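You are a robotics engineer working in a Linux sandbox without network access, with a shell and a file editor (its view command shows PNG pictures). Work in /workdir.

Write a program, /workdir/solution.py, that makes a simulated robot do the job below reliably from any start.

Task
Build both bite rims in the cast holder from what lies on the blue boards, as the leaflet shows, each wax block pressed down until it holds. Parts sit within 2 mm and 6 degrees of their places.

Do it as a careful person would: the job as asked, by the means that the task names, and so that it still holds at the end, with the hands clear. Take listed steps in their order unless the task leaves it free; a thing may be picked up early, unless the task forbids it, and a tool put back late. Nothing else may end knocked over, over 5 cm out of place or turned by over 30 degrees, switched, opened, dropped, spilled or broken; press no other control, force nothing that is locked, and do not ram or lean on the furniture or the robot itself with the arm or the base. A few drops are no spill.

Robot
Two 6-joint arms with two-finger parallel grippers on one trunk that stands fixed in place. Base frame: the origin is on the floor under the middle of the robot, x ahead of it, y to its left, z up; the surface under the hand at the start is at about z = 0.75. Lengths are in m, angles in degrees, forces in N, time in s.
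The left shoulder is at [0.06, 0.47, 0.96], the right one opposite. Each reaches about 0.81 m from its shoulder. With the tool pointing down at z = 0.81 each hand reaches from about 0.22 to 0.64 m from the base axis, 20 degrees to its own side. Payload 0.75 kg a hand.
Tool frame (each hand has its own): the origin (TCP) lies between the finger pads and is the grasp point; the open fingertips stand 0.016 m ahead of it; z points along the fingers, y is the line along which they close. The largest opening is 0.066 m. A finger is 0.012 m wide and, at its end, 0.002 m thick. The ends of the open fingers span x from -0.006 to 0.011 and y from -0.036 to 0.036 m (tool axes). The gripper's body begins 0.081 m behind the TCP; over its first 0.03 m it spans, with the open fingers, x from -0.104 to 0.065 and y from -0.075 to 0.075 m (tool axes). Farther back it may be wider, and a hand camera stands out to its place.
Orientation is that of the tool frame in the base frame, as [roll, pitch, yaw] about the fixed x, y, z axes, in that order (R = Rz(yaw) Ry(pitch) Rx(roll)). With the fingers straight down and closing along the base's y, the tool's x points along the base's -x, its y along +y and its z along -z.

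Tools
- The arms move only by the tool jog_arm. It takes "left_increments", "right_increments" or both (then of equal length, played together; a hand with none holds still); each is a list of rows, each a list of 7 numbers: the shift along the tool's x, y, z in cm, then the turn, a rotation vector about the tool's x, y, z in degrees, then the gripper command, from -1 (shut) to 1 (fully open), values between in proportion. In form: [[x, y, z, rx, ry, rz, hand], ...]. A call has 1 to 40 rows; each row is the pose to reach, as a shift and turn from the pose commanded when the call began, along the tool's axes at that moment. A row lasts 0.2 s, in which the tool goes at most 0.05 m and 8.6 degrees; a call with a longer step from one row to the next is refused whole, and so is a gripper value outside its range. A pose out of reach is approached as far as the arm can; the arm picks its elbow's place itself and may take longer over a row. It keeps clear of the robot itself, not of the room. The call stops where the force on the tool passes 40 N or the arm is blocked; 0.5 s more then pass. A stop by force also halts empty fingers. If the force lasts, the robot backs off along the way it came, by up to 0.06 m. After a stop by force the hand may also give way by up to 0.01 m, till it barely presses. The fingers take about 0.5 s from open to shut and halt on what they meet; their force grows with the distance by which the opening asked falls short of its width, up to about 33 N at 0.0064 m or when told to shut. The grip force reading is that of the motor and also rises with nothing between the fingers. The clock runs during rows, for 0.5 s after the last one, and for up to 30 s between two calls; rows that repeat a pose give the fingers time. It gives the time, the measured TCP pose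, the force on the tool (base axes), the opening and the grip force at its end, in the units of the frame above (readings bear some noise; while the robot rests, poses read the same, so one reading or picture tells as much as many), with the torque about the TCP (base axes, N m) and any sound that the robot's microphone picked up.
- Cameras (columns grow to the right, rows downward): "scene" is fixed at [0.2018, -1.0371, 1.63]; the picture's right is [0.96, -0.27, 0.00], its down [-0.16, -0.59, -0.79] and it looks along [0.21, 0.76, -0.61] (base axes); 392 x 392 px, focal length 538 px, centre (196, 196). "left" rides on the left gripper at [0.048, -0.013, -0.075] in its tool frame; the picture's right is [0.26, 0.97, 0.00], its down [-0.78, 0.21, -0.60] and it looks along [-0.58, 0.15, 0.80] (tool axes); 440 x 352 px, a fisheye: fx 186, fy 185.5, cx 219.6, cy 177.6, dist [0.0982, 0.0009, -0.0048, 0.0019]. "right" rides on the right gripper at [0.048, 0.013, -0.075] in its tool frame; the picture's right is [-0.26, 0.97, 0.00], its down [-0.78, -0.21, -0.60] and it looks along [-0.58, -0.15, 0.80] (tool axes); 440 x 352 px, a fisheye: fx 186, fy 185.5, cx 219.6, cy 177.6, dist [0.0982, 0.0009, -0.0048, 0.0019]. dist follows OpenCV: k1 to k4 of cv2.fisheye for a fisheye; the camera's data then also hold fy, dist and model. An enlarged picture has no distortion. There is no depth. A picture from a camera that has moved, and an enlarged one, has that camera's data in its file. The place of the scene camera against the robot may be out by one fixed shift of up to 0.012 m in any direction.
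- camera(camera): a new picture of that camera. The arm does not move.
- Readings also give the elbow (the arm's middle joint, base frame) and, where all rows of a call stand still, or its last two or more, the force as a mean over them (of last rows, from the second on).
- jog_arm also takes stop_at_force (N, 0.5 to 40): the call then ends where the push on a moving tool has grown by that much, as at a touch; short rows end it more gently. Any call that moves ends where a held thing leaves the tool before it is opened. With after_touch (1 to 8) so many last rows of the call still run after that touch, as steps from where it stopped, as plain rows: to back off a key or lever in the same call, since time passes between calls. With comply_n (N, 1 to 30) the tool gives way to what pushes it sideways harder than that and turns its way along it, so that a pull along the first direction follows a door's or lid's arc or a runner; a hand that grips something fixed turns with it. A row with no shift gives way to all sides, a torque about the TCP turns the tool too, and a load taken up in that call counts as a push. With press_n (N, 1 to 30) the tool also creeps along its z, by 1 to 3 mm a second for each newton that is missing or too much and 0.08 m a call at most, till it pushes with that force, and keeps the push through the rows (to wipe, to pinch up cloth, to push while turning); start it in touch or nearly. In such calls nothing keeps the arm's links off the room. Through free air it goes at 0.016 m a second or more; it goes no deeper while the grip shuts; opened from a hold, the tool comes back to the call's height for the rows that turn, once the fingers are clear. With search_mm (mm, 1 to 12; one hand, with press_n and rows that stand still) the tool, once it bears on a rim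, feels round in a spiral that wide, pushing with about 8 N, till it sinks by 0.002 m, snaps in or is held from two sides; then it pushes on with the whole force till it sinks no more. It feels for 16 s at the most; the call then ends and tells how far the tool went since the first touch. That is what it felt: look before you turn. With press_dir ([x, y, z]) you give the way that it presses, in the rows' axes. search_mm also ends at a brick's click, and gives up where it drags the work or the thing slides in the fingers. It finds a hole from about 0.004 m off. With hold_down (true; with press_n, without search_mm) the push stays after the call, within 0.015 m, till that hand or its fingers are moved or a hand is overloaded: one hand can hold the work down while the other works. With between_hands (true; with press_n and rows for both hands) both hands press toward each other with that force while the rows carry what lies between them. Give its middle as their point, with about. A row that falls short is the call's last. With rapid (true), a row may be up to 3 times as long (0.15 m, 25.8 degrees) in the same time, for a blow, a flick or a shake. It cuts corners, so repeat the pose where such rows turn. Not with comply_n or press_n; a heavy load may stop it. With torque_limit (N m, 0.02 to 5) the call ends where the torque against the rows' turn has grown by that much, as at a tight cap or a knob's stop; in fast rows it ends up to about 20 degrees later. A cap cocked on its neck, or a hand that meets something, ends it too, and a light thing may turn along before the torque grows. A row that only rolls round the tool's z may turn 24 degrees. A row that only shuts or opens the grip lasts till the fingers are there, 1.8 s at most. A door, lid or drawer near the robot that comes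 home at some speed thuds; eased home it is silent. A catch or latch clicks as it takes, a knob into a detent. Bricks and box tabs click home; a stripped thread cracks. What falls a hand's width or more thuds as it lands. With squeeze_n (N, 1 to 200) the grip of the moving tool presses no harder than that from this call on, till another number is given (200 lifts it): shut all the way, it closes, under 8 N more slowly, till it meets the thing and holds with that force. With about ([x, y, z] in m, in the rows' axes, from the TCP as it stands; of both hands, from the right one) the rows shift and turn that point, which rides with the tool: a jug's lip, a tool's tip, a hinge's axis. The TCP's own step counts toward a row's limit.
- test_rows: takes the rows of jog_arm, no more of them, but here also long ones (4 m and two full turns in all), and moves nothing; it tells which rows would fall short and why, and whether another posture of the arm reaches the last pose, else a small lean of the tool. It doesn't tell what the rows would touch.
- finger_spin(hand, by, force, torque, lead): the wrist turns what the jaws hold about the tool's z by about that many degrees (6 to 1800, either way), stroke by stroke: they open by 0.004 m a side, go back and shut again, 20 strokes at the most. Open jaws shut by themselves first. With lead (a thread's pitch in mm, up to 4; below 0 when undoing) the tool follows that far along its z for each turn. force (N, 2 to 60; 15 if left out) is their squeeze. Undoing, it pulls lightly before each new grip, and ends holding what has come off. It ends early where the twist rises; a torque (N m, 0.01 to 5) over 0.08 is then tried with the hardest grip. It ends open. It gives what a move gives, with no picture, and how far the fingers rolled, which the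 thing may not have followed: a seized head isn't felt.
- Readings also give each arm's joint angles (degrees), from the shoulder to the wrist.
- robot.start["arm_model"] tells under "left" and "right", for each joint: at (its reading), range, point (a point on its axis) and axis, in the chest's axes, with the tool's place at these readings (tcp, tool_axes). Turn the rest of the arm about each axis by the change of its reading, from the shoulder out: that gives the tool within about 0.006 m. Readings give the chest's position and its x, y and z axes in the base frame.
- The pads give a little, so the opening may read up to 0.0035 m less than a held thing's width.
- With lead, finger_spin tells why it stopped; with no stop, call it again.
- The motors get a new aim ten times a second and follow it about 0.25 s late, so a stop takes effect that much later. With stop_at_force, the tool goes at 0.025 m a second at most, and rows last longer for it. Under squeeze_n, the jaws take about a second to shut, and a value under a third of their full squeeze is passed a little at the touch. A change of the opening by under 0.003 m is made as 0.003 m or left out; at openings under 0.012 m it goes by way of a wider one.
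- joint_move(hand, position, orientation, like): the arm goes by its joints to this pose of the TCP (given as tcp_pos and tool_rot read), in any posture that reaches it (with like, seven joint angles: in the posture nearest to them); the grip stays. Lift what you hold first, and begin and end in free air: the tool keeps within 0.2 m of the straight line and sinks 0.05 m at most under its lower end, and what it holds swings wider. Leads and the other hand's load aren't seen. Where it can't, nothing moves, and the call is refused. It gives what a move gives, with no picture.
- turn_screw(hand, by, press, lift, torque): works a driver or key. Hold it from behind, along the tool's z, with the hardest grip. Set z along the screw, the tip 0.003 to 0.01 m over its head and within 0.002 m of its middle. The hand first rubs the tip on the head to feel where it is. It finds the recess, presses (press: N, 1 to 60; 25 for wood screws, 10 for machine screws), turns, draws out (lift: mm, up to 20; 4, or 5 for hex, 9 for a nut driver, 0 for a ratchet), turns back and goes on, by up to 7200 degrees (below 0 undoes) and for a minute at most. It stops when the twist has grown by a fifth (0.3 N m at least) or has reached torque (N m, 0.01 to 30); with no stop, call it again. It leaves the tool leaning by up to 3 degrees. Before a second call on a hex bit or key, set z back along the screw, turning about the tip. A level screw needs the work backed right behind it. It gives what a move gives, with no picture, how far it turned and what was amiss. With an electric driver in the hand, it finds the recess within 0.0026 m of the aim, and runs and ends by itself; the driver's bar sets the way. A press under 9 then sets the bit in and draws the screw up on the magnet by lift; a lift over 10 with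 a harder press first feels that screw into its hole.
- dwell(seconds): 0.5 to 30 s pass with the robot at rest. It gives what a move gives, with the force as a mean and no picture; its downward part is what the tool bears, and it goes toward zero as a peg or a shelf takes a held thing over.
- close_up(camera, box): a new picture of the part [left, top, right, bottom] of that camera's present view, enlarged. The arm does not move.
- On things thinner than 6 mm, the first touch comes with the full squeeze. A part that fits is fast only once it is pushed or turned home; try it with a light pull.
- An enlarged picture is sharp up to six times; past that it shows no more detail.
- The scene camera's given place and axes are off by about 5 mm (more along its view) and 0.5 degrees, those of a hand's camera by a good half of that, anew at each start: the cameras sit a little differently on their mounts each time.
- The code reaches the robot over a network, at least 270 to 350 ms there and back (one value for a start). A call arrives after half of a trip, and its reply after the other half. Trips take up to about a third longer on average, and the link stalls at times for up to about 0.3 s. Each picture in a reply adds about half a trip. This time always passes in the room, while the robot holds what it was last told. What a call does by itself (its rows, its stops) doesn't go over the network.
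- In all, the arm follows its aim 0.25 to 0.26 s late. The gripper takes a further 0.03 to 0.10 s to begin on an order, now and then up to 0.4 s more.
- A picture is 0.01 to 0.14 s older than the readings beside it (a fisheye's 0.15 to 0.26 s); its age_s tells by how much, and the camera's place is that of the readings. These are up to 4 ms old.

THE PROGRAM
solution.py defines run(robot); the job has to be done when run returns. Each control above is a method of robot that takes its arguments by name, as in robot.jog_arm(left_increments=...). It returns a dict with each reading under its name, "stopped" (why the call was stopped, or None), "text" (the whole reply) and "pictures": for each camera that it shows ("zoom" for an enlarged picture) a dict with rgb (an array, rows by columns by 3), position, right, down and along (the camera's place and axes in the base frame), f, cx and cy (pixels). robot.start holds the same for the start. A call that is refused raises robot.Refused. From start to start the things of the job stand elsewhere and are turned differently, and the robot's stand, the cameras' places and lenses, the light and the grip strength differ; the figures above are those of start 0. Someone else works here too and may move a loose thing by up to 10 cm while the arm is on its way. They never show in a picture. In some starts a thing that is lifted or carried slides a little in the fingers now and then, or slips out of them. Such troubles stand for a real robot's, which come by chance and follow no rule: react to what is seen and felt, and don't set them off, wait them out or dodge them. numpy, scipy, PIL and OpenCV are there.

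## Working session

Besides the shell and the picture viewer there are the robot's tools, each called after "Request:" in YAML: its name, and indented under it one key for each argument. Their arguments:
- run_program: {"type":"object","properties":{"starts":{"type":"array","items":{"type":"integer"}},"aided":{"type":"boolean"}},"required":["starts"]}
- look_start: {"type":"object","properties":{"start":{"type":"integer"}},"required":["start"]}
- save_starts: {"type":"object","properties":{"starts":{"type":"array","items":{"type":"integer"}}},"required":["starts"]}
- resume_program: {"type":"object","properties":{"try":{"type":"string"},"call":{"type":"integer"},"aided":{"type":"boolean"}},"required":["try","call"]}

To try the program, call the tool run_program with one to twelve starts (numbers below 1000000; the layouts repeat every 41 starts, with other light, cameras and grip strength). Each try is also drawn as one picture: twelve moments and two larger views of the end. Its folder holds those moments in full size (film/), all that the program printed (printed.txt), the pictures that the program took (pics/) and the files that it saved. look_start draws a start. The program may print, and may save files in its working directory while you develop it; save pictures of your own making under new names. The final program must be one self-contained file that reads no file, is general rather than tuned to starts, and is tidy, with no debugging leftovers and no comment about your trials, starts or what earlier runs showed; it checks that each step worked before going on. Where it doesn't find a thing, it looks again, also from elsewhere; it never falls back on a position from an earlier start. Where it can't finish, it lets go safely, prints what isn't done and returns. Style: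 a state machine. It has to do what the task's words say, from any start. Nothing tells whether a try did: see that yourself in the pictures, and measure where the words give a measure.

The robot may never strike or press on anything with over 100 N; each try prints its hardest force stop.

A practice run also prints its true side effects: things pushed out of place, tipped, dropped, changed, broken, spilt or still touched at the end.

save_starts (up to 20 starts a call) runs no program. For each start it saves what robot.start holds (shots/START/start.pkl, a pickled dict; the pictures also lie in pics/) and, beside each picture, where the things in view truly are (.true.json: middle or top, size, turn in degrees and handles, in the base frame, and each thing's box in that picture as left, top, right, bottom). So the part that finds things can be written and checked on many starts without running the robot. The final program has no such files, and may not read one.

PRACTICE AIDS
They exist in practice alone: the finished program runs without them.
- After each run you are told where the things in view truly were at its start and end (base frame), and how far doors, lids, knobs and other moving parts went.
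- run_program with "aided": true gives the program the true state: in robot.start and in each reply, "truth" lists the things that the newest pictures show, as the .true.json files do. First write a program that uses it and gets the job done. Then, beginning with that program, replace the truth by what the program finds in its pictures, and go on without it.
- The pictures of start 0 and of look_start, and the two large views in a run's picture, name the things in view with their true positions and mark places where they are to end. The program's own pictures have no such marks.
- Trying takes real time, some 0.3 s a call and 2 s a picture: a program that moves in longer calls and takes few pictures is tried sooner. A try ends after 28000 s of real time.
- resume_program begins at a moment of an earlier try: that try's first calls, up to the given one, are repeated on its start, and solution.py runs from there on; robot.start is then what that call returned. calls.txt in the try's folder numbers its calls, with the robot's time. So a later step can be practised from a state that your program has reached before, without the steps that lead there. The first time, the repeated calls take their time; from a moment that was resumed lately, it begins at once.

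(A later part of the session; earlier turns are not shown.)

```bash
cd /workdir; cat src/k_job.py
```

```text
# ------------------------------------------------------------------ the job

HOLDER_VIEWS = ((0.21, 0, 0), (0.19, -70, 15), (0.21, -140, -12), (0.2, 140, 15), (0.19, 70, -18))
SURVEY = ((0.59, 0.08), (0.43, 0.08), (0.27, 0.08), (0.27, 0.28), (0.43, 0.28), (0.59, 0.28),
          (0.59, 0.48), (0.43, 0.48), (0.27, 0.48))
PATIENCE = 10


class Job:
    """The state machine. Each state is a method that returns the next one, or raises a Setback."""

    def __init__(self, robot):
        self.robot = robot
        self.arms = [Arm(robot, side) for side in ("left", "right")]
        self.bench = Bench()
        self.arm, self.part, self.grip, self.held = self.arms[0], None, None, None
        self.stage, self.restage = None, False
        self.setbacks, self.trouble, self.upset = collections.Counter(), None, False

    def run(self):
        state = self.prepare
        while state:
            try:
                state = state()
            except (Setback, self.robot.Refused) as trouble:
                print(f"Setback in {state.__name__}: {trouble}")
                self.setbacks[self.part] += 1
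                self.trouble = trouble
                state = self.recover if self.setbacks[self.part] <= PATIENCE + 3 else None
        missing = [part.name for part in self.bench.parts if part.offset is None]
        print("Not done: " + ", ".join(missing) if missing else "Both bite rims are built.")

    # -- steps that several states share

    def weary(self):
        return self.setbacks[self.part] > PATIENCE

    def use(self, arm):
        if arm is not self.arm:
            self.arm.park()
        self.arm = arm

    def route(self):
        return Route(self.arms, self.bench, self.part)

    def hold(self):
        return self.arm, Grip(inv(self.held), self.grip.width, self.grip.cost)

    def carry_over(self, T, height):
        """Carries the held part to a height (mm) above a pose."""
        load = apply(self.held, self.part.shape.corners)
        self.arm.travel(shifted(T @ inv(self.held), height * MM * UP), load, self.bench.floor.headroom)

    def views(self, target, choices, outmost=None):
        """Brings the camera to each of these views of the target that the arm can take."""
        self.arm.opening = WIDEST
        for choice in choices:
            T = self.arm.view(target, outmost or self.bench.outmost(target), *choice)
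            if T is not None:
                self.arm.travel(T)
                yield

    def nearest_arm(self, point):
        return min(self.arms, key=lambda arm: np.linalg.norm(arm.shoulder[:3, 3] - point))

    def feel(self):
        """Brings the pose of the held part up to date."""
        if self.held is not None:
            self.bench.move(self.part, self.arm.tool() @ self.held)

    def look_at_lying(self, any_stance=True):
        self.bench.observe(self.arm, self.part, self.bench.lying(self.part, any_stance), ROUGH, False)

    def look_at_held(self, widths, at_holder=False, turns=(0,)):
        """Finds the part in the fingers, which may have turned or shifted it but seldom tilt it far.

        A straight block lies flat against the pads, so it cannot swivel between them."""
        self.feel()
        part, tool = self.part, self.arm.tool()
        pinch, poses, swivel = apply(tool, TIP - 4 * MM * UP), [rot(2, turn) for turn in turns], 4
        if part.shape.straight:
            poses, swivel = [squaring(part.T, tool[:3, 1])], 0.2
        poses = [turned(part.T, R, pinch) for R in poses]
        priors = [Prior(T, pinch, [1.5, 1.5, 0.9], [part.wobble, part.wobble, swivel], askew=part.askew) for T in poses]
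        priors.append(Prior(poses[0], pinch, 3, [8, 8, 2 * swivel], 0.12 if part.shape.straight else 0.05, askew=True))
        self.bench.observe(self.arm, part, priors, widths, at_holder)
        self.held = inv(self.arm.tool()) @ part.T

    def bring(self, T, height, tolerance=None):
        """Moves the held part straight to a height (mm) above a pose."""
        goal = shifted(T @ inv(self.held), height * MM * UP)
        self.arm.slide(goal)
        if tolerance:
            self.arm.settle(goal, apply(self.held, self.part.shape.middle), tolerance)
        self.feel()

    def let_go(self):
        self.feel()
        self.held = None
        self.arm.grip(self.grip.width + 9 * MM)
        self.arm.slide(shifted(self.arm.tool(), 0.045 * UP))

    # -- states: getting to know the bench

    def prepare(self):
        for arm in self.arms:
            arm.sync()
            arm.park()
        return self.calibrate

    def calibrate(self):
        sightings, centre = [], np.array([0.47, (0.03, 0.2, -0.15)[self.setbacks[None] % 3], TABLE])
        for arm in self.arms:
            self.use(arm)
            for view in HOLDER_VIEWS:
                for _ in self.views(centre, [view]):
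                    sighting = sight_holder(arm, HOLDER, centre)
                    if sighting:
                        sightings.append(sighting)
                        centre = np.r_[(sighting.picture.T @ sighting.holder)[:2, 3], TABLE]
            if sum(sighting.arm is arm for sighting in sightings) < 2:
                raise Setback(f"the {arm.side} camera has not found the holder")
        calibrate(self.arms, sightings)
        for sighting in sightings:
            sight_fingers(sighting)
        holder, misfits = calibrate(self.arms, sightings)
        if misfits.max() > 12:
            raise Setback("the views of the holder disagree")
        self.bench.move(self.bench.holder, holder)
        return self.survey

    def survey(self):
        """Looks over the whole bench for the parts whose places are not known."""
        bench, finds = self.bench, []
        shapes = list(dict.fromkeys(part.shape for part in bench.parts if part.T is None))
        spin = (0, 60, -60)[self.setbacks[self.part] % 3]
        for arm in sorted(self.arms, key=lambda arm: arm is not self.arm):
            self.use(arm)
            for x, y in SURVEY:
                centre = np.array([x, arm.sign * y, TABLE])
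                for _ in self.views(centre, [(0.26, spin)], bench.outmost(bench.holder.middle())):
                    finds += bench.scan(arm, centre, shapes)
        bench.assign(finds)
        return self.choose

    def search(self):
        """Looks for the present part around the place where it was last."""
        bench, part = self.bench, self.part
        centre = np.r_[part.middle()[:2], TABLE]
        over_holder = np.linalg.norm(centre - bench.holder.T[:3, 3]) < 0.1
        bench.letdowns.append(part.middle())
        part.T = None
        self.use(self.nearest_arm(centre))
        for _ in self.views(centre, ((0.24, 0), (0.26, 90), (0.26, -90))):
            heights = (TABLE, TABLE + 0.027) if over_holder else (TABLE,)
            bench.assign(bench.scan(self.arm, centre, [part.shape], heights), choosy=True)
            if part.T is not None:
                return self.choose
        return self.survey

    def review(self):
        """Finds the holder anew and sees whether what was built in each pocket is still in its place."""
        bench, centre = self.bench, self.bench.holder.T[:3, 3]
        self.use(self.nearest_arm(centre))
        for _ in self.views(centre, HOLDER_VIEWS):
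            sighting = sight_holder(self.arm, bench.assembly(), centre, [bench.holder.T])
            if sighting:
                bench.move(bench.holder, levelled(sighting.picture.T @ sighting.holder, TABLE))
                break
        else:
            raise Setback("the holder cannot be found")
        for part in [part for part in bench.built() if not part.wax and all(top.wax for top in bench.riders(part))]:
            if not any(self.still_seated(part) for _ in self.views(part.middle(), HOLDER_VIEWS)):
                bench.unfix(part)
        self.upset = False
        return self.choose if len(bench.built()) < len(bench.parts) else self.finish

    def still_seated(self, part):
        try:
            self.bench.observe(self.arm, part, self.bench.seated(part), ROUGH, True)
        except Setback:
            return False
        return self.bench.in_place(part)

    # -- states: putting one part on

    def choose(self):
        self.arm.snapped, self.grip, self.restage = False, None, False
        if self.weary():
            return self.finish
        self.part = next((part for part in self.bench.parts if part.offset is None), None)
        if self.upset or self.part is None:
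            return self.review
        if self.part.T is None:
            raise Setback(f"the {self.part.name} has not been found")
        if self.part.stagings > PATIENCE + self.setbacks[self.part] // 2:
            raise Setback(f"no good hold on the {self.part.name} is found")
        return self.approach

    def approach(self):
        """Brings the open hand over the part, choosing the hold anew until the closer look agrees with it."""
        part = self.part
        for attempt in range(6):
            arm, self.grip = self.route().best_hold((self.arm, self.grip), 2 + 2 * attempt)
            above = shifted(part.T @ self.grip.T, 0.05 * UP)
            if attempt and arm is self.arm and steps_between(arm.tool(), above, 0.02, 15) == 1:
                return self.grasp
            self.use(arm)
            arm.opening = min(self.grip.width + 14 * MM, WIDEST)
            arm.travel(above)
            self.look_at_lying()
        raise Setback(f"the views of the {part.name} disagree")

    def grasp(self):
        arm, part, grip = self.arm, self.part, self.grip
        arm.opening = min(grip.width + 14 * MM, WIDEST)
        arm.slide(shifted(part.T @ grip.T, 0.018 * UP))
        self.look_at_lying(any_stance=False)
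        goal = part.T @ grip.T
        arm.settle(shifted(goal, 0.018 * UP), tolerance=2)
        arm.slide(goal)
        if gap_between(goal, arm.tool(), TIP)[2] > 6 or arm.settle(goal, tolerance=1) > 3:
            raise Setback(f"the fingers do not get down around the {part.name}")
        arm.grip(0, part.squeeze)
        if not -4 * MM < arm.width - grip.width < 3.5 * MM:
            raise Lost(f"the fingers have not closed on the {part.name}")
        if part.shape.straight and grip.width < arm.width < 12 * MM:
            part.T, = self.bench.other_stances(part)
        self.held = inv(arm.tool()) @ part.T
        arm.slide(shifted(arm.tool(), 0.03 * UP))
        self.look_at_held(ROUGH, turns=(0, 7, -7))
        return self.carry

    def carry(self):
        part, route = self.part, self.route()
        self.stage = route.best_stage(self.hold(), self.restage)
        if self.stage is not None:
            return self.set_down
        self.held = part.twins(self.held)[route.seat_costs([self.hold()]).argmin()]
        self.carry_over(self.bench.place_of(part), 40)
        return self.align

    def set_down(self):
        """Sets the part down on a free spot, to take it again from there."""
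        part, stage = self.part, self.stage
        part.stagings += 1
        part.suspicion |= toppled(part.T)
        part.mishaps[self.arm, self.grip] += not part.askew
        self.carry_over(stage, 15)
        with contextlib.suppress(Lost):
            self.look_at_held(ROUGH)
        self.bring(stage, 4, 2)
        self.bring(stage, -1)
        self.let_go()
        self.look_at_lying()
        return self.choose

    def align(self):
        """Brings the part over its place, lower and lower, judging it against its base in the same picture."""
        part, bench, planned = self.part, self.bench, self.held
        self.look_at_held(ROUGH, at_holder=True)
        for height in part.hovers:
            last = height == part.hovers[-1]
            for attempt in range(5):
                if steps_between(planned, self.held, 4 * MM, 7) > 1:
                    raise Setback(f"the {part.name} has slid in the fingers")
                self.bring(bench.place_of(part), height, 0.7 if last else 0.9)
                if self.arm.snapped:
                    return self.press
                self.look_at_held(FINE, at_holder=True)
                across, _, angle = bench.miss(part)
                if across < (0.6 if last else 1) + 0.15 * attempt and angle < 2 + 0.3 * attempt:
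                    break
            else:
                raise Setback(f"the {part.name} cannot be brought over its place")
        return self.touch if part.wax else self.lower

    def lower(self):
        arm, part = self.arm, self.part
        self.bring(self.bench.place_of(part), 0)
        arm.press(apply(self.held, part.shape.middle), [4])
        self.feel()
        if self.bench.miss(part)[1] > 2.5:
            raise Setback(f"the {part.name} does not go down")
        return self.release

    def touch(self):
        """Sets the block on its place and takes a last look. If it strays on the way down, aims off by as much."""
        part, bench, aside = self.part, self.bench, np.zeros(3)
        for attempt in range(5):
            self.bring(shifted(bench.place_of(part), aside), 0.5)
            self.look_at_held(FINE, at_holder=True)
            across, _, angle = bench.miss(part)
            if self.arm.snapped or across < 1.1 + 0.15 * attempt and angle < 2.5 + 0.3 * attempt:
                return self.press
            aside[:2] += 0.5 * (apply(bench.place_of(part), part.shape.middle) - part.middle())[:2]
            self.bring(bench.place_of(part), part.hovers[-1], 0.7)
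        raise Setback(f"the {part.name} strays from its place")

    def press(self):
        """Presses the block until it snaps on. One that will not may be upside down."""
        arm, part = self.arm, self.part
        arm.press(apply(self.held, part.shape.middle), [6, 10, 14, 19, 24, 29])
        if arm.snapped:
            return self.release
        self.restage, part.suspicion = True, part.suspicion + 1
        if part.suspicion > 1:
            self.held, part.suspicion = part.shape.rolled(self.held, 180), 0
        raise Setback(f"the {part.name} does not take hold")

    def release(self):
        """Lets go and sees how the part sits."""
        part, bench = self.part, self.bench
        self.let_go()
        bench.observe(self.arm, part, bench.seated(part), FINE, True)
        if not bench.in_place(part, 1.6 if part.wax else 1):
            raise Setback(f"the {part.name} is not in its place")
        bench.fix(part)
        return self.choose

    # -- states: setbacks and the end

    def recover(self):
        """Gets the hand clear, and takes the job up again from what there is to see."""
        arm, part = self.arm, self.part
        self.upset |= isinstance(self.trouble, Upset) or arm.snapped
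        self.feel()
        if arm.snapped and part.offset is None:
            self.bench.fix(part)
        elif self.grip:
            part.mishaps[arm, self.grip] += not isinstance(self.trouble, Lost)
        holding = self.held is not None and not arm.snapped and arm.width > self.grip.width - 5 * MM
        lost = isinstance(self.trouble, Lost) or self.held is not None
        if not holding:
            if self.held is not None:
                part.fell, part.suspicion = True, 1
            self.held = None
            if arm.opening == 0:
                arm.grip(self.grip.width + 9 * MM)
        arm.slide(shifted(arm.tool(), np.clip(CRUISE - apply(arm.tool(), TIP)[2], 0.01, 0.06) * UP))
        arm.sync()
        if holding:
            self.feel()
            self.restage |= self.upset or self.weary() or self.setbacks[part] % 2 == 0
            return self.carry
        if self.weary():
            return self.finish
        if self.bench.holder.T is None:
            return self.calibrate
        if part and part.offset is None and (lost or part.T is None):
            return self.survey if part.T is None else self.search
        return self.choose

    def finish(self):
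        self.arm.park()


def run(robot):
    Job(robot).run()
```

```bash
cd /workdir; cat src/f_arm.py; cat dev/plantest.py; cat dev/hook.py; cat dev/vis.py
```

```text
# ------------------------------------------------------------------ arms

UPPER_ARM, FOREARM, HAND = np.array([0.05955, 0, 0.3]), 0.3, 0.19974
DOWN = rot(0, 180)
TIP = np.array([3.3, 0, 16.3]) * MM
WIDEST, FULL_SQUEEZE = 66 * MM, 200
BODY = np.array([(x, y, z) for z in (-0.081, -0.111)
                 for x, half in ((0.065, 0.03), (0.02, 0.075), (-0.03, 0.075), (-0.067, 0.04), (-0.104, 0.03))
                 for y in np.linspace(-half, half, 5 if z > -0.1 else 2)] + [(0, 0, -HAND)])
TABLE, BOARD = 0.75, 8 * MM
CRUISE, CARRY = TABLE + 0.095, TABLE + 0.065
SURELY_FREE = 0.61


class Setback(Exception):
    """A step did not work out as planned."""


class Lost(Setback):
    """A part is not where it was expected."""


class Upset(Setback):
    """The holder, or something built on it, is no longer where it was."""


def fingertips(opening):
    return np.array([TIP + [0, side * opening / 2, 0] for side in (1, -1)])


def forward(q):
    """The tool's pose in the shoulder's frame."""
    R = rot(2, q[0]) @ rot(1, q[1])
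    elbow = R @ UPPER_ARM
    R = R @ rot(1, q[2])
    wrist = elbow + FOREARM * R[:, 2]
    R = R @ rot(2, q[3]) @ rot(1, q[4]) @ rot(2, q[5])
    return pose(wrist + HAND * R[:, 2], R)


def inverse(T):
    """Joint angles for one or many tool poses in the shoulder's frame."""
    R = T[..., :3, :3]
    x, y, z = np.moveaxis(T[..., :3, 3] - HAND * R[..., 2], -1, 0)
    upper, crank = np.linalg.norm(UPPER_ARM), math.atan2(UPPER_ARM[0], UPPER_ARM[2])
    bend = np.arccos(np.clip((x * x + y * y + z * z - upper ** 2 - FOREARM ** 2) / (2 * upper * FOREARM), -1, 1))
    waist = np.arctan2(y, x)
    rise = np.arctan2(np.hypot(x, y), z) - np.arctan2(FOREARM * np.sin(bend), upper + FOREARM * np.cos(bend))
    along = np.stack([np.cos(waist) * np.sin(rise + bend), np.sin(waist) * np.sin(rise + bend),
                      np.cos(rise + bend)], -1)
    side = np.stack([-np.sin(waist), np.cos(waist), 0 * waist], -1)
    M = np.stack([np.cross(side, along), side, along], -2) @ R
    return np.degrees(np.stack([waist, rise - crank, bend + crank, np.arctan2(M[..., 1, 2], M[..., 0, 2]),
                                np.arccos(np.clip(M[..., 2, 2], -1, 1)), np.arctan2(M[..., 2, 1], -M[..., 2, 0])], -1))


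def strain(q):
    """How awkward one or many postures are; infinite beyond the limits."""
    low, high = np.array([-100, -70, 35, -125, 12, -168]), np.array([100, 65, 162, 125, 118, 168])
    easy_low, easy_high = np.array([-90, -55, 62, -100, 30, -138]), np.array([90, 55, 138, 100, 105, 138])
    cost = (((q - np.clip(q, easy_low, easy_high)) / 12) ** 2).sum(-1)
    return np.where(((q > low) & (q < high)).all(-1), cost, np.inf)


def steps_between(A, B, shift, turn):
    between = inv(A) @ B
    return max(math.ceil(np.linalg.norm(between[:3, 3]) / shift), math.ceil(angle_of(between) / turn), 1)


class Arm:
    """One arm with its hand and camera. Poses are true ones: the readings corrected by `errors`."""

    ERROR_SPREAD = np.r_[0.5, 0.5, 0.5, 2.5, 1.2, 3, spread([6, 6, 4], 0.5), spread(3.5, 0.25)]
    FRICTION = np.array([0.12, 0.95, 0.32, 0.16, 0.18, 0.1])
    STIFFNESS = np.array([6.0, 4.6, 4.0, 1.2, 1.6, 0.5])
    SCATTER = np.array([0.55, 0.55, 0.55, 0.12, 0.12, 0.12])

    def __init__(self, robot, side):
        self.robot, self.side = robot, side
        self.sign = 1 if side == "left" else -1
        self.shoulder = pose(np.add(robot.start["arm_model"][side]["point"][1], robot.start["chest position"]))
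        self.errors = np.zeros(18)
        self.friction = np.array([self.FRICTION, self.FRICTION])
        shot = robot.start["pictures"][side]
        self.gain, self.fisheye = white_balance(shot), Picture(shot)
        self.opening, self.aim, self.snapped = WIDEST, None, False
        self.read(robot.start)
        u, _, vt = np.linalg.svd(np.c_[shot["right"], shot["down"], shot["along"]])
        self.mount = inv(self.measured) @ pose(shot["position"], u @ vt)

    def read(self, reply):
        roll, pitch, yaw = reply[f"{self.side}_tool_rot"]
        self.measured = pose(reply[f"{self.side}_tcp_pos"], rot(2, yaw) @ rot(1, pitch) @ rot(0, roll))
        self.q = inverse(inv(self.shoulder) @ self.measured)
        self.width, self.reply = reply[f"{self.side}_grip_width"], reply
        self.snapped |= any(line.startswith("heard") and "snap" in line for line in reply["text"].splitlines())

    # -- geometry

    def tool(self, q=None):
        return self.shoulder @ untwist(self.errors[6:12]) @ forward((self.q if q is None else q) + self.errors[:6])

    def lens(self):
        """The camera's pose in the tool's frame."""
        return self.mount @ untwist(self.errors[12:])

    def camera(self, q=None):
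        return self.tool(q) @ self.lens()

    def joints(self, T):
        return inverse(inv(self.shoulder @ untwist(self.errors[6:12])) @ T) - self.errors[:6]

    def jacobian(self, point):
        """Shift of a point of the tool (mm) and its turn (degrees), for one degree of each joint."""
        T = self.tool()
        nudged = [self.tool(self.q + 0.01 * axis) for axis in np.eye(6)]
        return np.array([gap_between(T, U, point) for U in nudged]).T / 0.01

    def hull(self):
        return np.r_[BODY, fingertips(self.width)]

    def clearance(self, tools, opening):
        """How far the hand keeps from the robot's beam and from this arm's pedestal, at one or many tool poses."""
        balls = np.array([(*point, 0.013) for point in BODY] + [
            (0, side * (opening / 2 + out), z, radius)
            for side in (1, -1) for out, z, radius in ((0.002, 0, 0.03), (0.012, -0.03, 0.037))])
        x, y, z = np.moveaxis(apply_all(tools, balls[:, :3]) - self.shoulder[:3, 3], -1, 0)
        blocks = (x - 0.105, z + 0.137), (np.hypot(x, y) - 0.091, z + 0.07)
        distances = [np.hypot(np.maximum(out, 0), np.maximum(up, 0)) for out, up in blocks]
        return (np.minimum(*distances) - balls[:, 3]).min(-1)

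    def give(self, point):
        """How far the joints give way (degrees), and a point of the tool (mm), when it presses down with one newton."""
        rise = self.jacobian(point)[2]
        joints = MM * np.degrees(rise) / self.STIFFNESS
        return joints, rise @ joints

    def fingers(self):
        return Body(fingers_shape(round(self.width / MM)), inv(self.lens()), fixed=True)

    # -- moving

    def sync(self):
        """Makes the commanded pose a known one: the present."""
        reading, T = self.reply, self.measured
        self.read(self.robot.joint_move(hand=self.side, position=reading[f"{self.side}_tcp_pos"],
                                        orientation=reading[f"{self.side}_tool_rot"],
                                        like=reading[f"{self.side}_joint angles"]))
        self.aim = T

    @staticmethod
    def sag(q):
        """How far the commands must lie from a posture to bear the arm's weight there."""
        T, lowered = forward(np.r_[0, q[1:]]), forward(np.r_[0, q[1:]] + [0, 0, 0, 0, 90, 0])
        roll = math.sin(math.radians(q[1] + q[2])) * math.sin(math.radians(q[3])) * math.sin(math.radians(q[4]))
        return np.array([0, -2.2 * T[0, 3], -0.48, 0.55 * roll, 0.4 * lowered[2, 2], 0])

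    def command(self):
        return inverse(inv(self.shoulder) @ self.aim)

    def play(self, commands, **options):
        """Sends joint commands as rows of tool poses."""
        poses, last = [], self.command()
        for command in commands:
            count = steps_between(forward(last), forward(command), 0.04, 7.5)
            poses += [self.shoulder @ forward(q) for q in np.linspace(last, command, count + 1)[1:]]
            last = command
        grip = float(np.interp(self.opening / MM, [0, 26, 66], [-1, -0.2, 1]))
        for first in range(0, len(poses), 40):
            batch = poses[first:first + 40]
            rows = [(twist(inv(self.aim) @ T) / spread(10, 1)).tolist() + [grip] for T in batch]
            self.read(self.robot.jog_arm(**{f"{self.side}_increments": rows}, **options))
            trouble = self.reply["stopped"] or ("out of reach" in self.reply["text"] and "out of reach")
            self.aim = self.measured if trouble else batch[-1]
            if trouble:
                raise Setback(f"the {self.side} arm was stopped: {trouble}")

    def follow(self, path, learn=False):
        """Follows joint postures, commanding each joint as far ahead as its friction holds it back."""
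        commands, last = [], self.q
        for q in path:
            way = np.sign(q - last) * (abs(q - self.q) > 0.05)
            commands.append(q + self.sag(q) + way * np.where(way > 0, *self.friction))
            last = q
        self.play(commands + [commands[-1]] * 2 + [last + self.sag(last)])
        if learn:
            short = np.clip(way * (last - self.q), -0.3, 0.3)
            self.friction += 0.2 * short * [way > 0, way < 0]
            self.friction = np.clip(self.friction, 0.2 * self.FRICTION, 2.5 * self.FRICTION)

    def line(self, A, B, step):
        """Postures along the straight way between two tool poses."""
        turn = twist(inv(A) @ B) * [0, 0, 0, 1, 1, 1]
        return [self.joints(shifted(A @ untwist(share * turn), share * (B - A)[:3, 3]))
                for share in np.linspace(0, 1, steps_between(A, B, step, 5) + 1)[1:]]

    def slide(self, T):
        """Goes straight to a tool pose; downward the more slowly, the shorter the way and the stiffer the arm."""
        drop = (self.tool() - T)[2, 3] / MM
        step = min(1 + drop / 6, 12 * self.give(TIP)[1], 10) if drop > 0 else 10
        self.follow(self.line(self.tool(), T, step * MM))

    def travel(self, T, load=np.zeros((0, 3)), headroom=lambda points: CRUISE):
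        """Goes up, across and down to a tool pose, no farther out than it starts or ends."""
        hull, start = np.r_[self.hull(), load], self.tool()
        outmost = max(apply(start, hull)[:, 0].max(), apply(T, hull)[:, 0].max(), SURELY_FREE)

        def clear(U):
            points = apply(U, hull)
            lift = (headroom(points) - points[:, 2]).max()
            return shifted(U, [min(outmost - points[:, 0].max(), 0), 0, max(lift, 0)])

        first, last = self.joints(clear(start)), self.joints(clear(T))
        count = max(math.ceil((abs(last - first) / [3, 3, 4, 6, 6, 7]).max()), 1)
        across = [self.joints(clear(self.tool(q))) for q in np.linspace(first, last, count + 1)[1:]]
        self.follow(self.line(start, clear(start), 0.015) + across + self.line(clear(T), T, 0.015))

    def correction(self, T, point, weights):
        """The joint change toward a tool pose that leaves the least error, given that each moved joint adds some."""
        J, gap = self.jacobian(point), gap_between(self.tool(), T, point) * weights
        scatter = np.c_[np.linalg.solve(J, np.diag(self.SCATTER)), np.diag(0.04 + 0.1 * self.FRICTION)]
        options = []
        for moved in itertools.product((0, 1), repeat=6):
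            used = J * weights[:, None] * moved
            change = np.linalg.solve(used.T @ used + 0.002 * np.eye(6), used.T @ gap)
            options.append((((gap - used @ change) ** 2).sum() + 0.6 * ((used @ scatter) ** 2).sum(), change))
        return min(options[1:], key=lambda option: option[0])[1]

    def settle(self, T, point=TIP, tolerance=0.7, tries=10):
        """Corrects until a point of the tool is within so many mm of where the tool pose puts it, if it can."""
        weights = np.array([1, 1, 0.5, 0.3, 0.3, 0.45])
        for attempt in range(tries + 1):
            error = np.linalg.norm(gap_between(self.tool(), T, point) * weights)
            if error < tolerance * (1 + attempt / tries) or attempt == tries:
                return error
            self.follow([self.q + self.correction(T, point, weights)], learn=True)

    def press(self, point, forces):
        """Pushes a point of the tool straight down, with one force (N) after another until a snap, then eases off."""
        newton = -self.give(point)[0]
        lead = np.where(newton > 0, *self.friction) * np.clip(50 * newton, -1, 1)
        touch, last = self.q + self.sag(self.q) + lead, 0
        for force in forces:
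            if not self.snapped:
                self.play([touch + push * newton for push in (*range(last + 4, force, 4), force, force, force)])
                last = force
        self.play([touch + last / 2 * newton] + [touch] * 2)

    def grip(self, opening, squeeze=FULL_SQUEEZE):
        self.opening = min(opening, WIDEST)
        self.play([self.command()] * (4 if squeeze == FULL_SQUEEZE else 7), squeeze_n=squeeze)

    def park(self):
        self.travel(pose([0.3, self.sign * 0.47, 1.0], rot(2, 180) @ DOWN))

    # -- looking

    def picture(self):
        return Picture(self.robot.camera(camera=self.side)["pictures"][self.side], self.gain, self.camera())

    def close_up(self, points):
        """An enlarged picture of these points of the room."""
        pixels = self.fisheye.project(apply(inv(self.camera()), points))
        size = np.array(self.fisheye.rgb.shape[1::-1])
        half = np.clip(np.ptp(pixels, axis=0).max() / 2 + 14, 40, 120)
        middle = np.clip((pixels.min(0) + pixels.max(0)) / 2, half + size * 0.04, size * 0.96 - half)
        box = [int(edge) for edge in (*(middle - half), *(middle + half))]
        return Picture(self.robot.close_up(camera=self.side, box=box)["pictures"]["zoom"], self.gain, self.camera())

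    def view(self, target, outmost, distance, spin=0, sway=0):
        """A tool pose, no farther out than `outmost`, from which the camera sees the target past the fingers.

        It stands back from the given distance as far as the arm needs to."""
        x, y, _ = target - self.shoulder[:3, 3]
        gaze, options = unit(np.array([-0.2, 0.05 * self.sign, 1])), []
        for back, lean in itertools.product(range(0, 101, 20), range(-20, 56, 5)):
            R = rot(2, math.degrees(math.atan2(y, x)) + 180) @ rot(1, lean) @ rot(0, sway) @ DOWN @ rot(2, spin)
            T = pose(target - R @ ((distance + back * MM) * gaze + self.lens()[:3, 3]), R)
            points = apply(T, self.hull())
            if points[:, 2].min() > TABLE + 0.08 and points[:, 0].max() < outmost and self.clearance(T, WIDEST) > 0.015:
                options.append((strain(self.joints(T)) + (lean / 20) ** 2 + back / 3, T))
        cost, T = min(options, key=lambda option: option[0], default=(np.inf, None))
        return T if np.isfinite(cost) else None

from vis import *
from truth import truth
TRUENAME={'mint cast':'mint upper jaw cast','yellow cast':'yellow lower jaw cast','curved block':'curved wax block','cast holder':'twin cast holder'}
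SIDE=int(os.environ.get('SIDE',90))
class R0:
    def __init__(s,n): s.start=pickle.load(open(f'/workdir/shots/{n}/start.pkl','rb'))
def world(s):
    j=Job(R0(s));tr=truth(s);used=[]
    for p in(j.bench.holder,*j.bench.parts):
        n=TRUENAME.get(p.name) or ('straight %s wax block'%p.name.split()[1] if p.shape.straight else p.name)
        t=[t for t in tr if t['name']==n and t not in used][0];used.append(t);p.T=true_pose(t,p.shape)
        if t['tilt']>60: p.T=p.T@pose(p.shape.middle,rot(1,SIDE))@pose(-p.shape.middle)
    f=j.bench.floor;f.weight[:]=1;f.votes[0]=(f.cells[...,0]<max(t['centre'][0] for t in tr if 'rim board' in t['name'])+.11)
    for t in tr:
        if 'rim board' in t['name']:
            m=(abs((f.cells-t['centre'][:2])@rot(2,t['yaw'])[:2,:2])<[.1,.095]).all(-1);f.votes[1][m]=1;f.votes[0][m]=0
    for p in(j.bench.holder,*j.bench.parts):
        m=p.shape.touches(apply(inv(p.T),np.dstack([f.cells,np.full(f.SIZE,.74)])[...,None,:]))[...,0];f.votes[:,m]=0
    f.update()
    if os.path.exists(f'/workdir/runs/017_start{s}/floor.pkl'): f.votes=pickle.load(open(f'/workdir/runs/017_start{s}/floor.pkl','rb')).astype(float)
    for p in(j.bench.holder,*j.bench.parts): f.account_for(p)
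    return j
if __name__=='__main__':
  for s in map(int,sys.argv[1:]):
    j=world(s);o='';t0=time.time()
    for p in j.bench.parts:
        o+=' |'
        if os.environ.get('FLIP'): p.T=p.shape.rolled(p.T,180)
        try:
            for k in range(6):
                R=Route(j.arms,j.bench,p);a,g=R.best_hold(None,0);pc=R.costs([(a,g)],p.T,12*MM)[0];st=R.best_stage((a,g),False)
                o+=' %s%d:%d'%(a.side[0],g.width*1e3,round(np.degrees(np.arcsin(-(p.T@g.T)[2,0]))))+('(%.0f)'%pc if pc>4 else '')
                if st is None: c=R.seat_costs([(a,g)]);o+=' e%d c%.0f'%(a.joints(p.twins(j.bench.place_of(p))[c.argmin()]@g.T)[2],c.min());break
                p.T=st;p.stagings+=1;o+='>%d'%tilt_of(st) if tilt_of(st)>1 else ''
                if 60<tilt_of(st)<80: p.T=j.bench.other_stances(p)[0] if 'plate' in p.name else p.shape.laid(p.T,j.bench.floor.under(p.middle()))
        except Setback: o+=' X'
        p.offset=p.seat;p.T=p.base.T@p.offset
    print(s,o,'%.0fs'%(time.time()-t0))

# ---- development only
import pickle as _pk, time as _tm, traceback as _tb
np.set_printoptions(precision=1,suppress=True,linewidth=200,sign=' ',floatmode='fixed')
LOG=[];TRUTH={'clock':0};NOTES=[];_T0=_tm.time();FITS=[];FINDS=[];MIS=[]
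TRUENAME={'mint cast':'mint upper jaw cast','yellow cast':'yellow lower jaw cast','curved block':'curved wax block','cast holder':'twin cast holder'}
class Recorder:
    def __init__(s,robot):
        s._r=robot;s.start=robot.start;s.Refused=robot.Refused;LOG.append(dict(call='start',reply=robot.start));TRUTH['last']=robot.start.get('truth')
    def __getattr__(s,name):
        def f(**kw):
            if _tm.time()-_T0>3600: raise RuntimeError('dev time limit')
            e=dict(call=name,kw=kw,cpu=_tm.process_time(),real=_tm.time());LOG.append(e)
            try: r=getattr(s._r,name)(**kw)
            except s.Refused as x: e['refused']=str(x);raise
            e['reply']=r;TRUTH['last']=r.get('truth') or TRUTH.get('last');TRUTH['clock']=r.get('clock',TRUTH['clock'])
            for l in r.get('text','').splitlines():
                if any(k in l.lower() for k in('sound','click','thud','heard','stopped')): say('   !!',l)
            return r
        return f
_out=open('trace.txt','w')
def say(*a): print('%4d %4d'%(len(LOG)-1,TRUTH['clock']),*a,file=_out,flush=True)
def truth_of(part):
    n=TRUENAME.get(part.name) or ('straight %s wax block'%part.name.split()[1] if part.shape.straight else part.name)
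    c=[t for t in TRUTH.get('last') or [] if t['name']==n]
    return min(c,key=lambda t:np.linalg.norm(np.array(t['centre'])-apply(part.T,part.shape.middle))) if c else None
MID={}
def versus(part):
    if part.T is None: return ''
    mid=apply(part.T,MID.setdefault(part.name,part.shape.middle))
    t=truth_of(part)
    if not t: return 'at%s yaw%5.1f tilt %.1f'%(part.middle()*1e3,yaw_of(part.T),tilt_of(part.T))
    m=180 if part.shape.straight else 360
    return 'err%s yaw%5.1f tilt %.1f/%.1f'%((mid-t['centre'])*1e3,(yaw_of(part.T)-t['yaw']+m/2)%m-m/2,tilt_of(part.T),t['tilt'])
def _wrap(cls,name,after,fail=None):
    f=getattr(cls,name)
    def g(s,*a,**k):
        n=len(LOG)
        try: r=f(s,*a,**k)
        except Setback as x:
            if fail: fail(s,None,0,*a,**k)
            if not getattr(x,'said',0): say('  XX',name,x);x.said=1
            raise
        after(s,r,len(LOG)-n,*a,**k);return r
    g.__name__=name;setattr(cls,name,g)
def _miss(b,p): return min((gap_between(np.eye(4),inv(b.place_of(p))@T,p.shape.middle) for T in p.twins(p.T)),key=lambda g:abs(g[3:]).sum())
_wrap(Bench,'track',lambda s,r,n,arm,pic,part,prior,*a:FITS.append((prior,r)))
def _obs(b,r,n,arm,part,priors,widths,at_holder):
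    most=max(f[1][part].seen for f in FITS)+MM;best=max(FITS,key=lambda f:f[1][part].merit-f[0].handicap-ramp(f[1][part].seen/most,0.5,0))
    j=JOB[0]
    say('    obs',' '.join(('*' if f is best else '')+'%d'%(100*f[1][part].merit) for f in FITS),'s',[int(100*best[1][t].score) for t in dict.fromkeys((part,part.base,b.holder)) if t in best[1]],'A' if part.askew else '',versus(part),*(('miss',_miss(b,part),'H',versus(b.holder)[:20]) if at_holder else ()),*(('held',gap_between(np.eye(4),inv(arm.tool())@part.T@j.grip.T,TIP)) if j.held is not None and not at_holder else ()))
    A=(b.holder,*b.parts);NOTES.append(dict(n=len(LOG)-1,part=b.parts.index(part),T=[None if p.T is None else p.T.copy() for p in A],built=[p.offset is not None or p is b.holder for p in A],offsets=[p.offset for p in A],side=arm.side,errors=arm.errors.copy(),held=j.held,at_holder=at_holder,priors=[vars(p) for p in priors]))
    FITS.clear()
_wrap(Bench,'observe',_obs,_obs)
_wrap(Bench,'scan',lambda s,r,n,*a:FINDS.extend(r))
_wrap(Arm,'settle',lambda s,r,n,T,point=TIP,*a,**k:n and say('    settle',n,'calls',gap_between(T,s.tool(),point)))
_wrap(Arm,'grip',lambda s,r,n,o,*a:say('    grip %.1f -> %.1f'%(o*1e3,s.width*1e3)))
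_wrap(Arm,'press',lambda s,r,n,*a,**k:say('    press',n-1,[e['reply'].get(s.side+'_mean force') for e in LOG[-n:]][-2:][0]))
_wrap(Route,'best_hold',lambda s,r,n,present,l:r!=present and say('  hold',s.part.name,r[0].side,'w %.0f'%(r[1].width*1e3),'lean %.0f'%np.degrees(np.arcsin(-(s.part.T@r[1].T)[2,0])),'q',r[0].joints(s.part.T@r[1].T),'cost %.1f+%.1f'%(s.costs([r],s.part.T,12*MM)[0],s.from_hold[s.holds.index(r)])))
_wrap(Route,'best_stage',lambda s,r,n,*a,**k:r is not None and say('  stage',apply(r,s.part.shape.middle)*1e3,'%.0f %.0f'%(yaw_of(r),tilt_of(r))))
_cal=calibrate
def calibrate(*a):
    r=_cal(*a);MIS[:]=r[1];return r
_wrap(Job,'calibrate',lambda s,r,n:say('calibrated',np.array(MIS),versus(s.bench.holder)))
def _sv(s,r,n):
    for p in s.bench.parts: say('  found',p.name,versus(p),' '.join('%.2f@%d,%d'%(v,*apply(T,p.shape.middle)[:2]*1e3) for v,sh,T in FINDS if sh is p.shape))
    FINDS.clear();_pk.dump((s.bench.floor.votes/s.bench.floor.weight).astype('f2'),open('floor.pkl','wb'))
_wrap(Job,'survey',_sv)
for _n in('choose','approach','grasp','align','lower','touch','press','carry'): _wrap(Job,_n,lambda *a:0)
for _n in('search','recover','set_down','release','review'): _wrap(Job,_n,lambda s,r,n,*a,_n=_n:say('done',_n,s.part and s.part.name,s.part.middle()*1e3 if s.part and s.part.T is not None else None))
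JOB=[]
def run(robot):
    try: JOB.append(Job(Recorder(robot)));JOB[0].run()
    except Exception: _tb.print_exc()
    finally:
        for e in LOG:
            for p in e.get('reply',{}).get('pictures',{}).values(): p['rgb']=cv2.imencode('.png',np.asarray(p['rgb']))[1]
        _pk.dump(LOG,open('log.pkl','wb'));_pk.dump(NOTES,open('notes.pkl','wb'));print('calls',len(LOG),'cpu %.0f'%_tm.process_time())
import sys,pickle,time,glob,os; sys.path.insert(0,'/workdir/dev')
from PIL import Image
from tile import tile
for f in sorted(glob.glob('/workdir/src/*.py')): exec(compile(open(f).read(),f,'exec'))
if 'likeness' not in globals(): exec(open('/workdir/dev/colour0.py').read())
np.set_printoptions(precision=2,suppress=True,linewidth=200)
def u8(rgb,g=.8): return np.clip(255*(np.maximum(rgb,0)/255)**g,0,255).astype('u1')
def draw(pic,bodies,S=1,crop=None,text=None):
    im=cv2.resize(u8(pic.rgb),None,fx=S,fy=S,interpolation=cv2.INTER_CUBIC)
    tri=np.concatenate([apply(b.T,b.shape.triangles) for b in bodies]);U=[]
    for b in bodies:
        o=Outline(b,tri,[pic])
        if len(o.index)<4: continue
        o.scan([pic],1*MM);sure=o.misses(.3*MM)[1];uv=(pic.project(o.points)+.5)*S-.5
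        if not b.fixed: U.append(uv)
        for p,s in zip(uv,sure): cv2.circle(im,tuple((p*16).astype(int)),int(10*S**.7),(0,255,0) if s>.5 else (255,255,0) if b.fixed else (255,0,255),-1,cv2.LINE_AA,4)
    if crop and U:
        U=np.concatenate(U);c=(U.min(0)+U.max(0))/2;h=max(np.ptp(U,axis=0).max()*.6,30);im=cv2.getRectSubPix(im,(int(2*h),int(2*h)),tuple(map(float,c)))
    return im
def show(ims,n=4,sz=440,labels=None,out='/workdir/view/a.png'): Image.fromarray(tile(ims,n,sz,labels)).save(out)
def load(run):
    L=pickle.load(open(f'/workdir/runs/{run}/log.pkl','rb'))
    for e in L:
        for p in e.get('reply',{}).get('pictures',{}).values():
            if p['rgb'].ndim<3: p['rgb']=cv2.imdecode(p['rgb'],-1)
    return L
def true_pose(t,shape): 
    T=pose(t['centre'],rot(2,t['yaw']));return T@pose(-shape.middle)
class Rb:
    def __init__(s,L): s.start=L[0]['reply']
def replay(L):
    """yields (entry, arm) with the arm's readings up to date"""
    arms={s:Arm(Rb(L),s) for s in('left','right')}
    for e in L[1:]:
        if 'reply' not in e: continue
        if 'left_tcp_pos' in e['reply']:
            for a in arms.values(): a.read(e['reply'])
        yield e,arms
S11=[0,1,2,3,4,5,7,8,10,12,14,16]
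SHAPES={'mint upper jaw cast':cast_shape('mint',False),'yellow lower jaw cast':cast_shape('yellow',True),'upper baseplate':baseplate_shape('magenta',True),'lower baseplate':baseplate_shape('brown',False),'curved wax block':curved_shape(),'straight red wax block':bar_shape('red',24),'straight pink wax block':bar_shape('pink',29.2)}
PAINT={k:v.paint[0] for k,v in SHAPES.items()}
def mask_of(pic,body,erode=0):
    m=np.zeros(pic.rgb.shape[:2],'u1');P=apply(body.T,body.shape.triangles)
    if (unit(P)[...,2]<.3).any() and pic.dist is None: P=P[(unit(P)[...,2]>.3).all(1)]
    for t in pic.project(P): cv2.fillConvexPoly(m,np.round(np.clip(t,-2000,2000)*16).astype(np.int32),1,8,4)
    if erode>0: m=cv2.erode(m,np.ones((2*erode+1,)*2))
    if erode<0: m=cv2.dilate(m,np.ones((1-2*erode,)*2))
    return m>0
def notes(run): return pickle.load(open(f'/workdir/runs/{run}/notes.pkl','rb'))
def shot(L,n): return list(L[n]['reply']['pictures'].values())[0]
def scene(L,N,n,which=None):
    """pictures and bodies of the observation that ended at call n"""
    note=[x for x in N if x['n']==n][0];a=Arm(Rb(L),note['side']);a.errors=note['errors']
    k=n
    while L[k]['call'] in('camera','close_up'): k-=1
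    a.read(L[k]['reply']);pics=[Picture(shot(L,i),a.gain,a.camera()) for i in range(k+1,n+1)]
    h=Part('cast holder',HOLDER);P=[h,*leaflet(h)]
    for p,T in zip(P,note['T']): p.T=T
    return a,pics,P,note
TRUENAME={'mint cast':'mint upper jaw cast','yellow cast':'yellow lower jaw cast','curved block':'curved wax block','cast holder':'twin cast holder'}
def redo(L,note):
    """bench, arm, picture, part and priors as they were at an observation"""
    n=note['n'];a=Arm(Rb(L),note['side']);a.errors=note['errors'];k=n
    while L[k]['call'] in('camera','close_up'): k-=1
    a.read(L[k]['reply']);pic=Picture(shot(L,n),a.gain,a.camera());b=BENCH
    for p,T,o in zip((b.holder,*b.parts),note['T'],note['offsets']): p.T,p.offset=T,o;p.shape=PLAIN.setdefault(p,p.shape)
    for p in b.built():
        if p.wax: p.base.shape=Shape.joined([(p.base.shape,np.eye(4)),(p.shape,p.offset)])
    b.move(b.holder,levelled(b.holder.T,TABLE));part=b.parts[note['part']];pr=[]
    for v in note['priors']: q=Prior.__new__(Prior);q.__dict__.update(v);pr.append(q)
    return b,a,pic,part,pr
BENCH=Bench();PLAIN={}
def truth_at(L,n,part):
    nm=TRUENAME.get(part.name) or ('straight %s wax block'%part.name.split()[1] if part.shape.straight else part.name)
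    for k in range(n,max(n-3,0),-1):
        c=[t for t in L[k].get('reply',{}).get('truth') or [] if t['name']==nm]
        if c: return min(c,key=lambda t:np.linalg.norm(np.array(t['centre'])-part.middle()))
```

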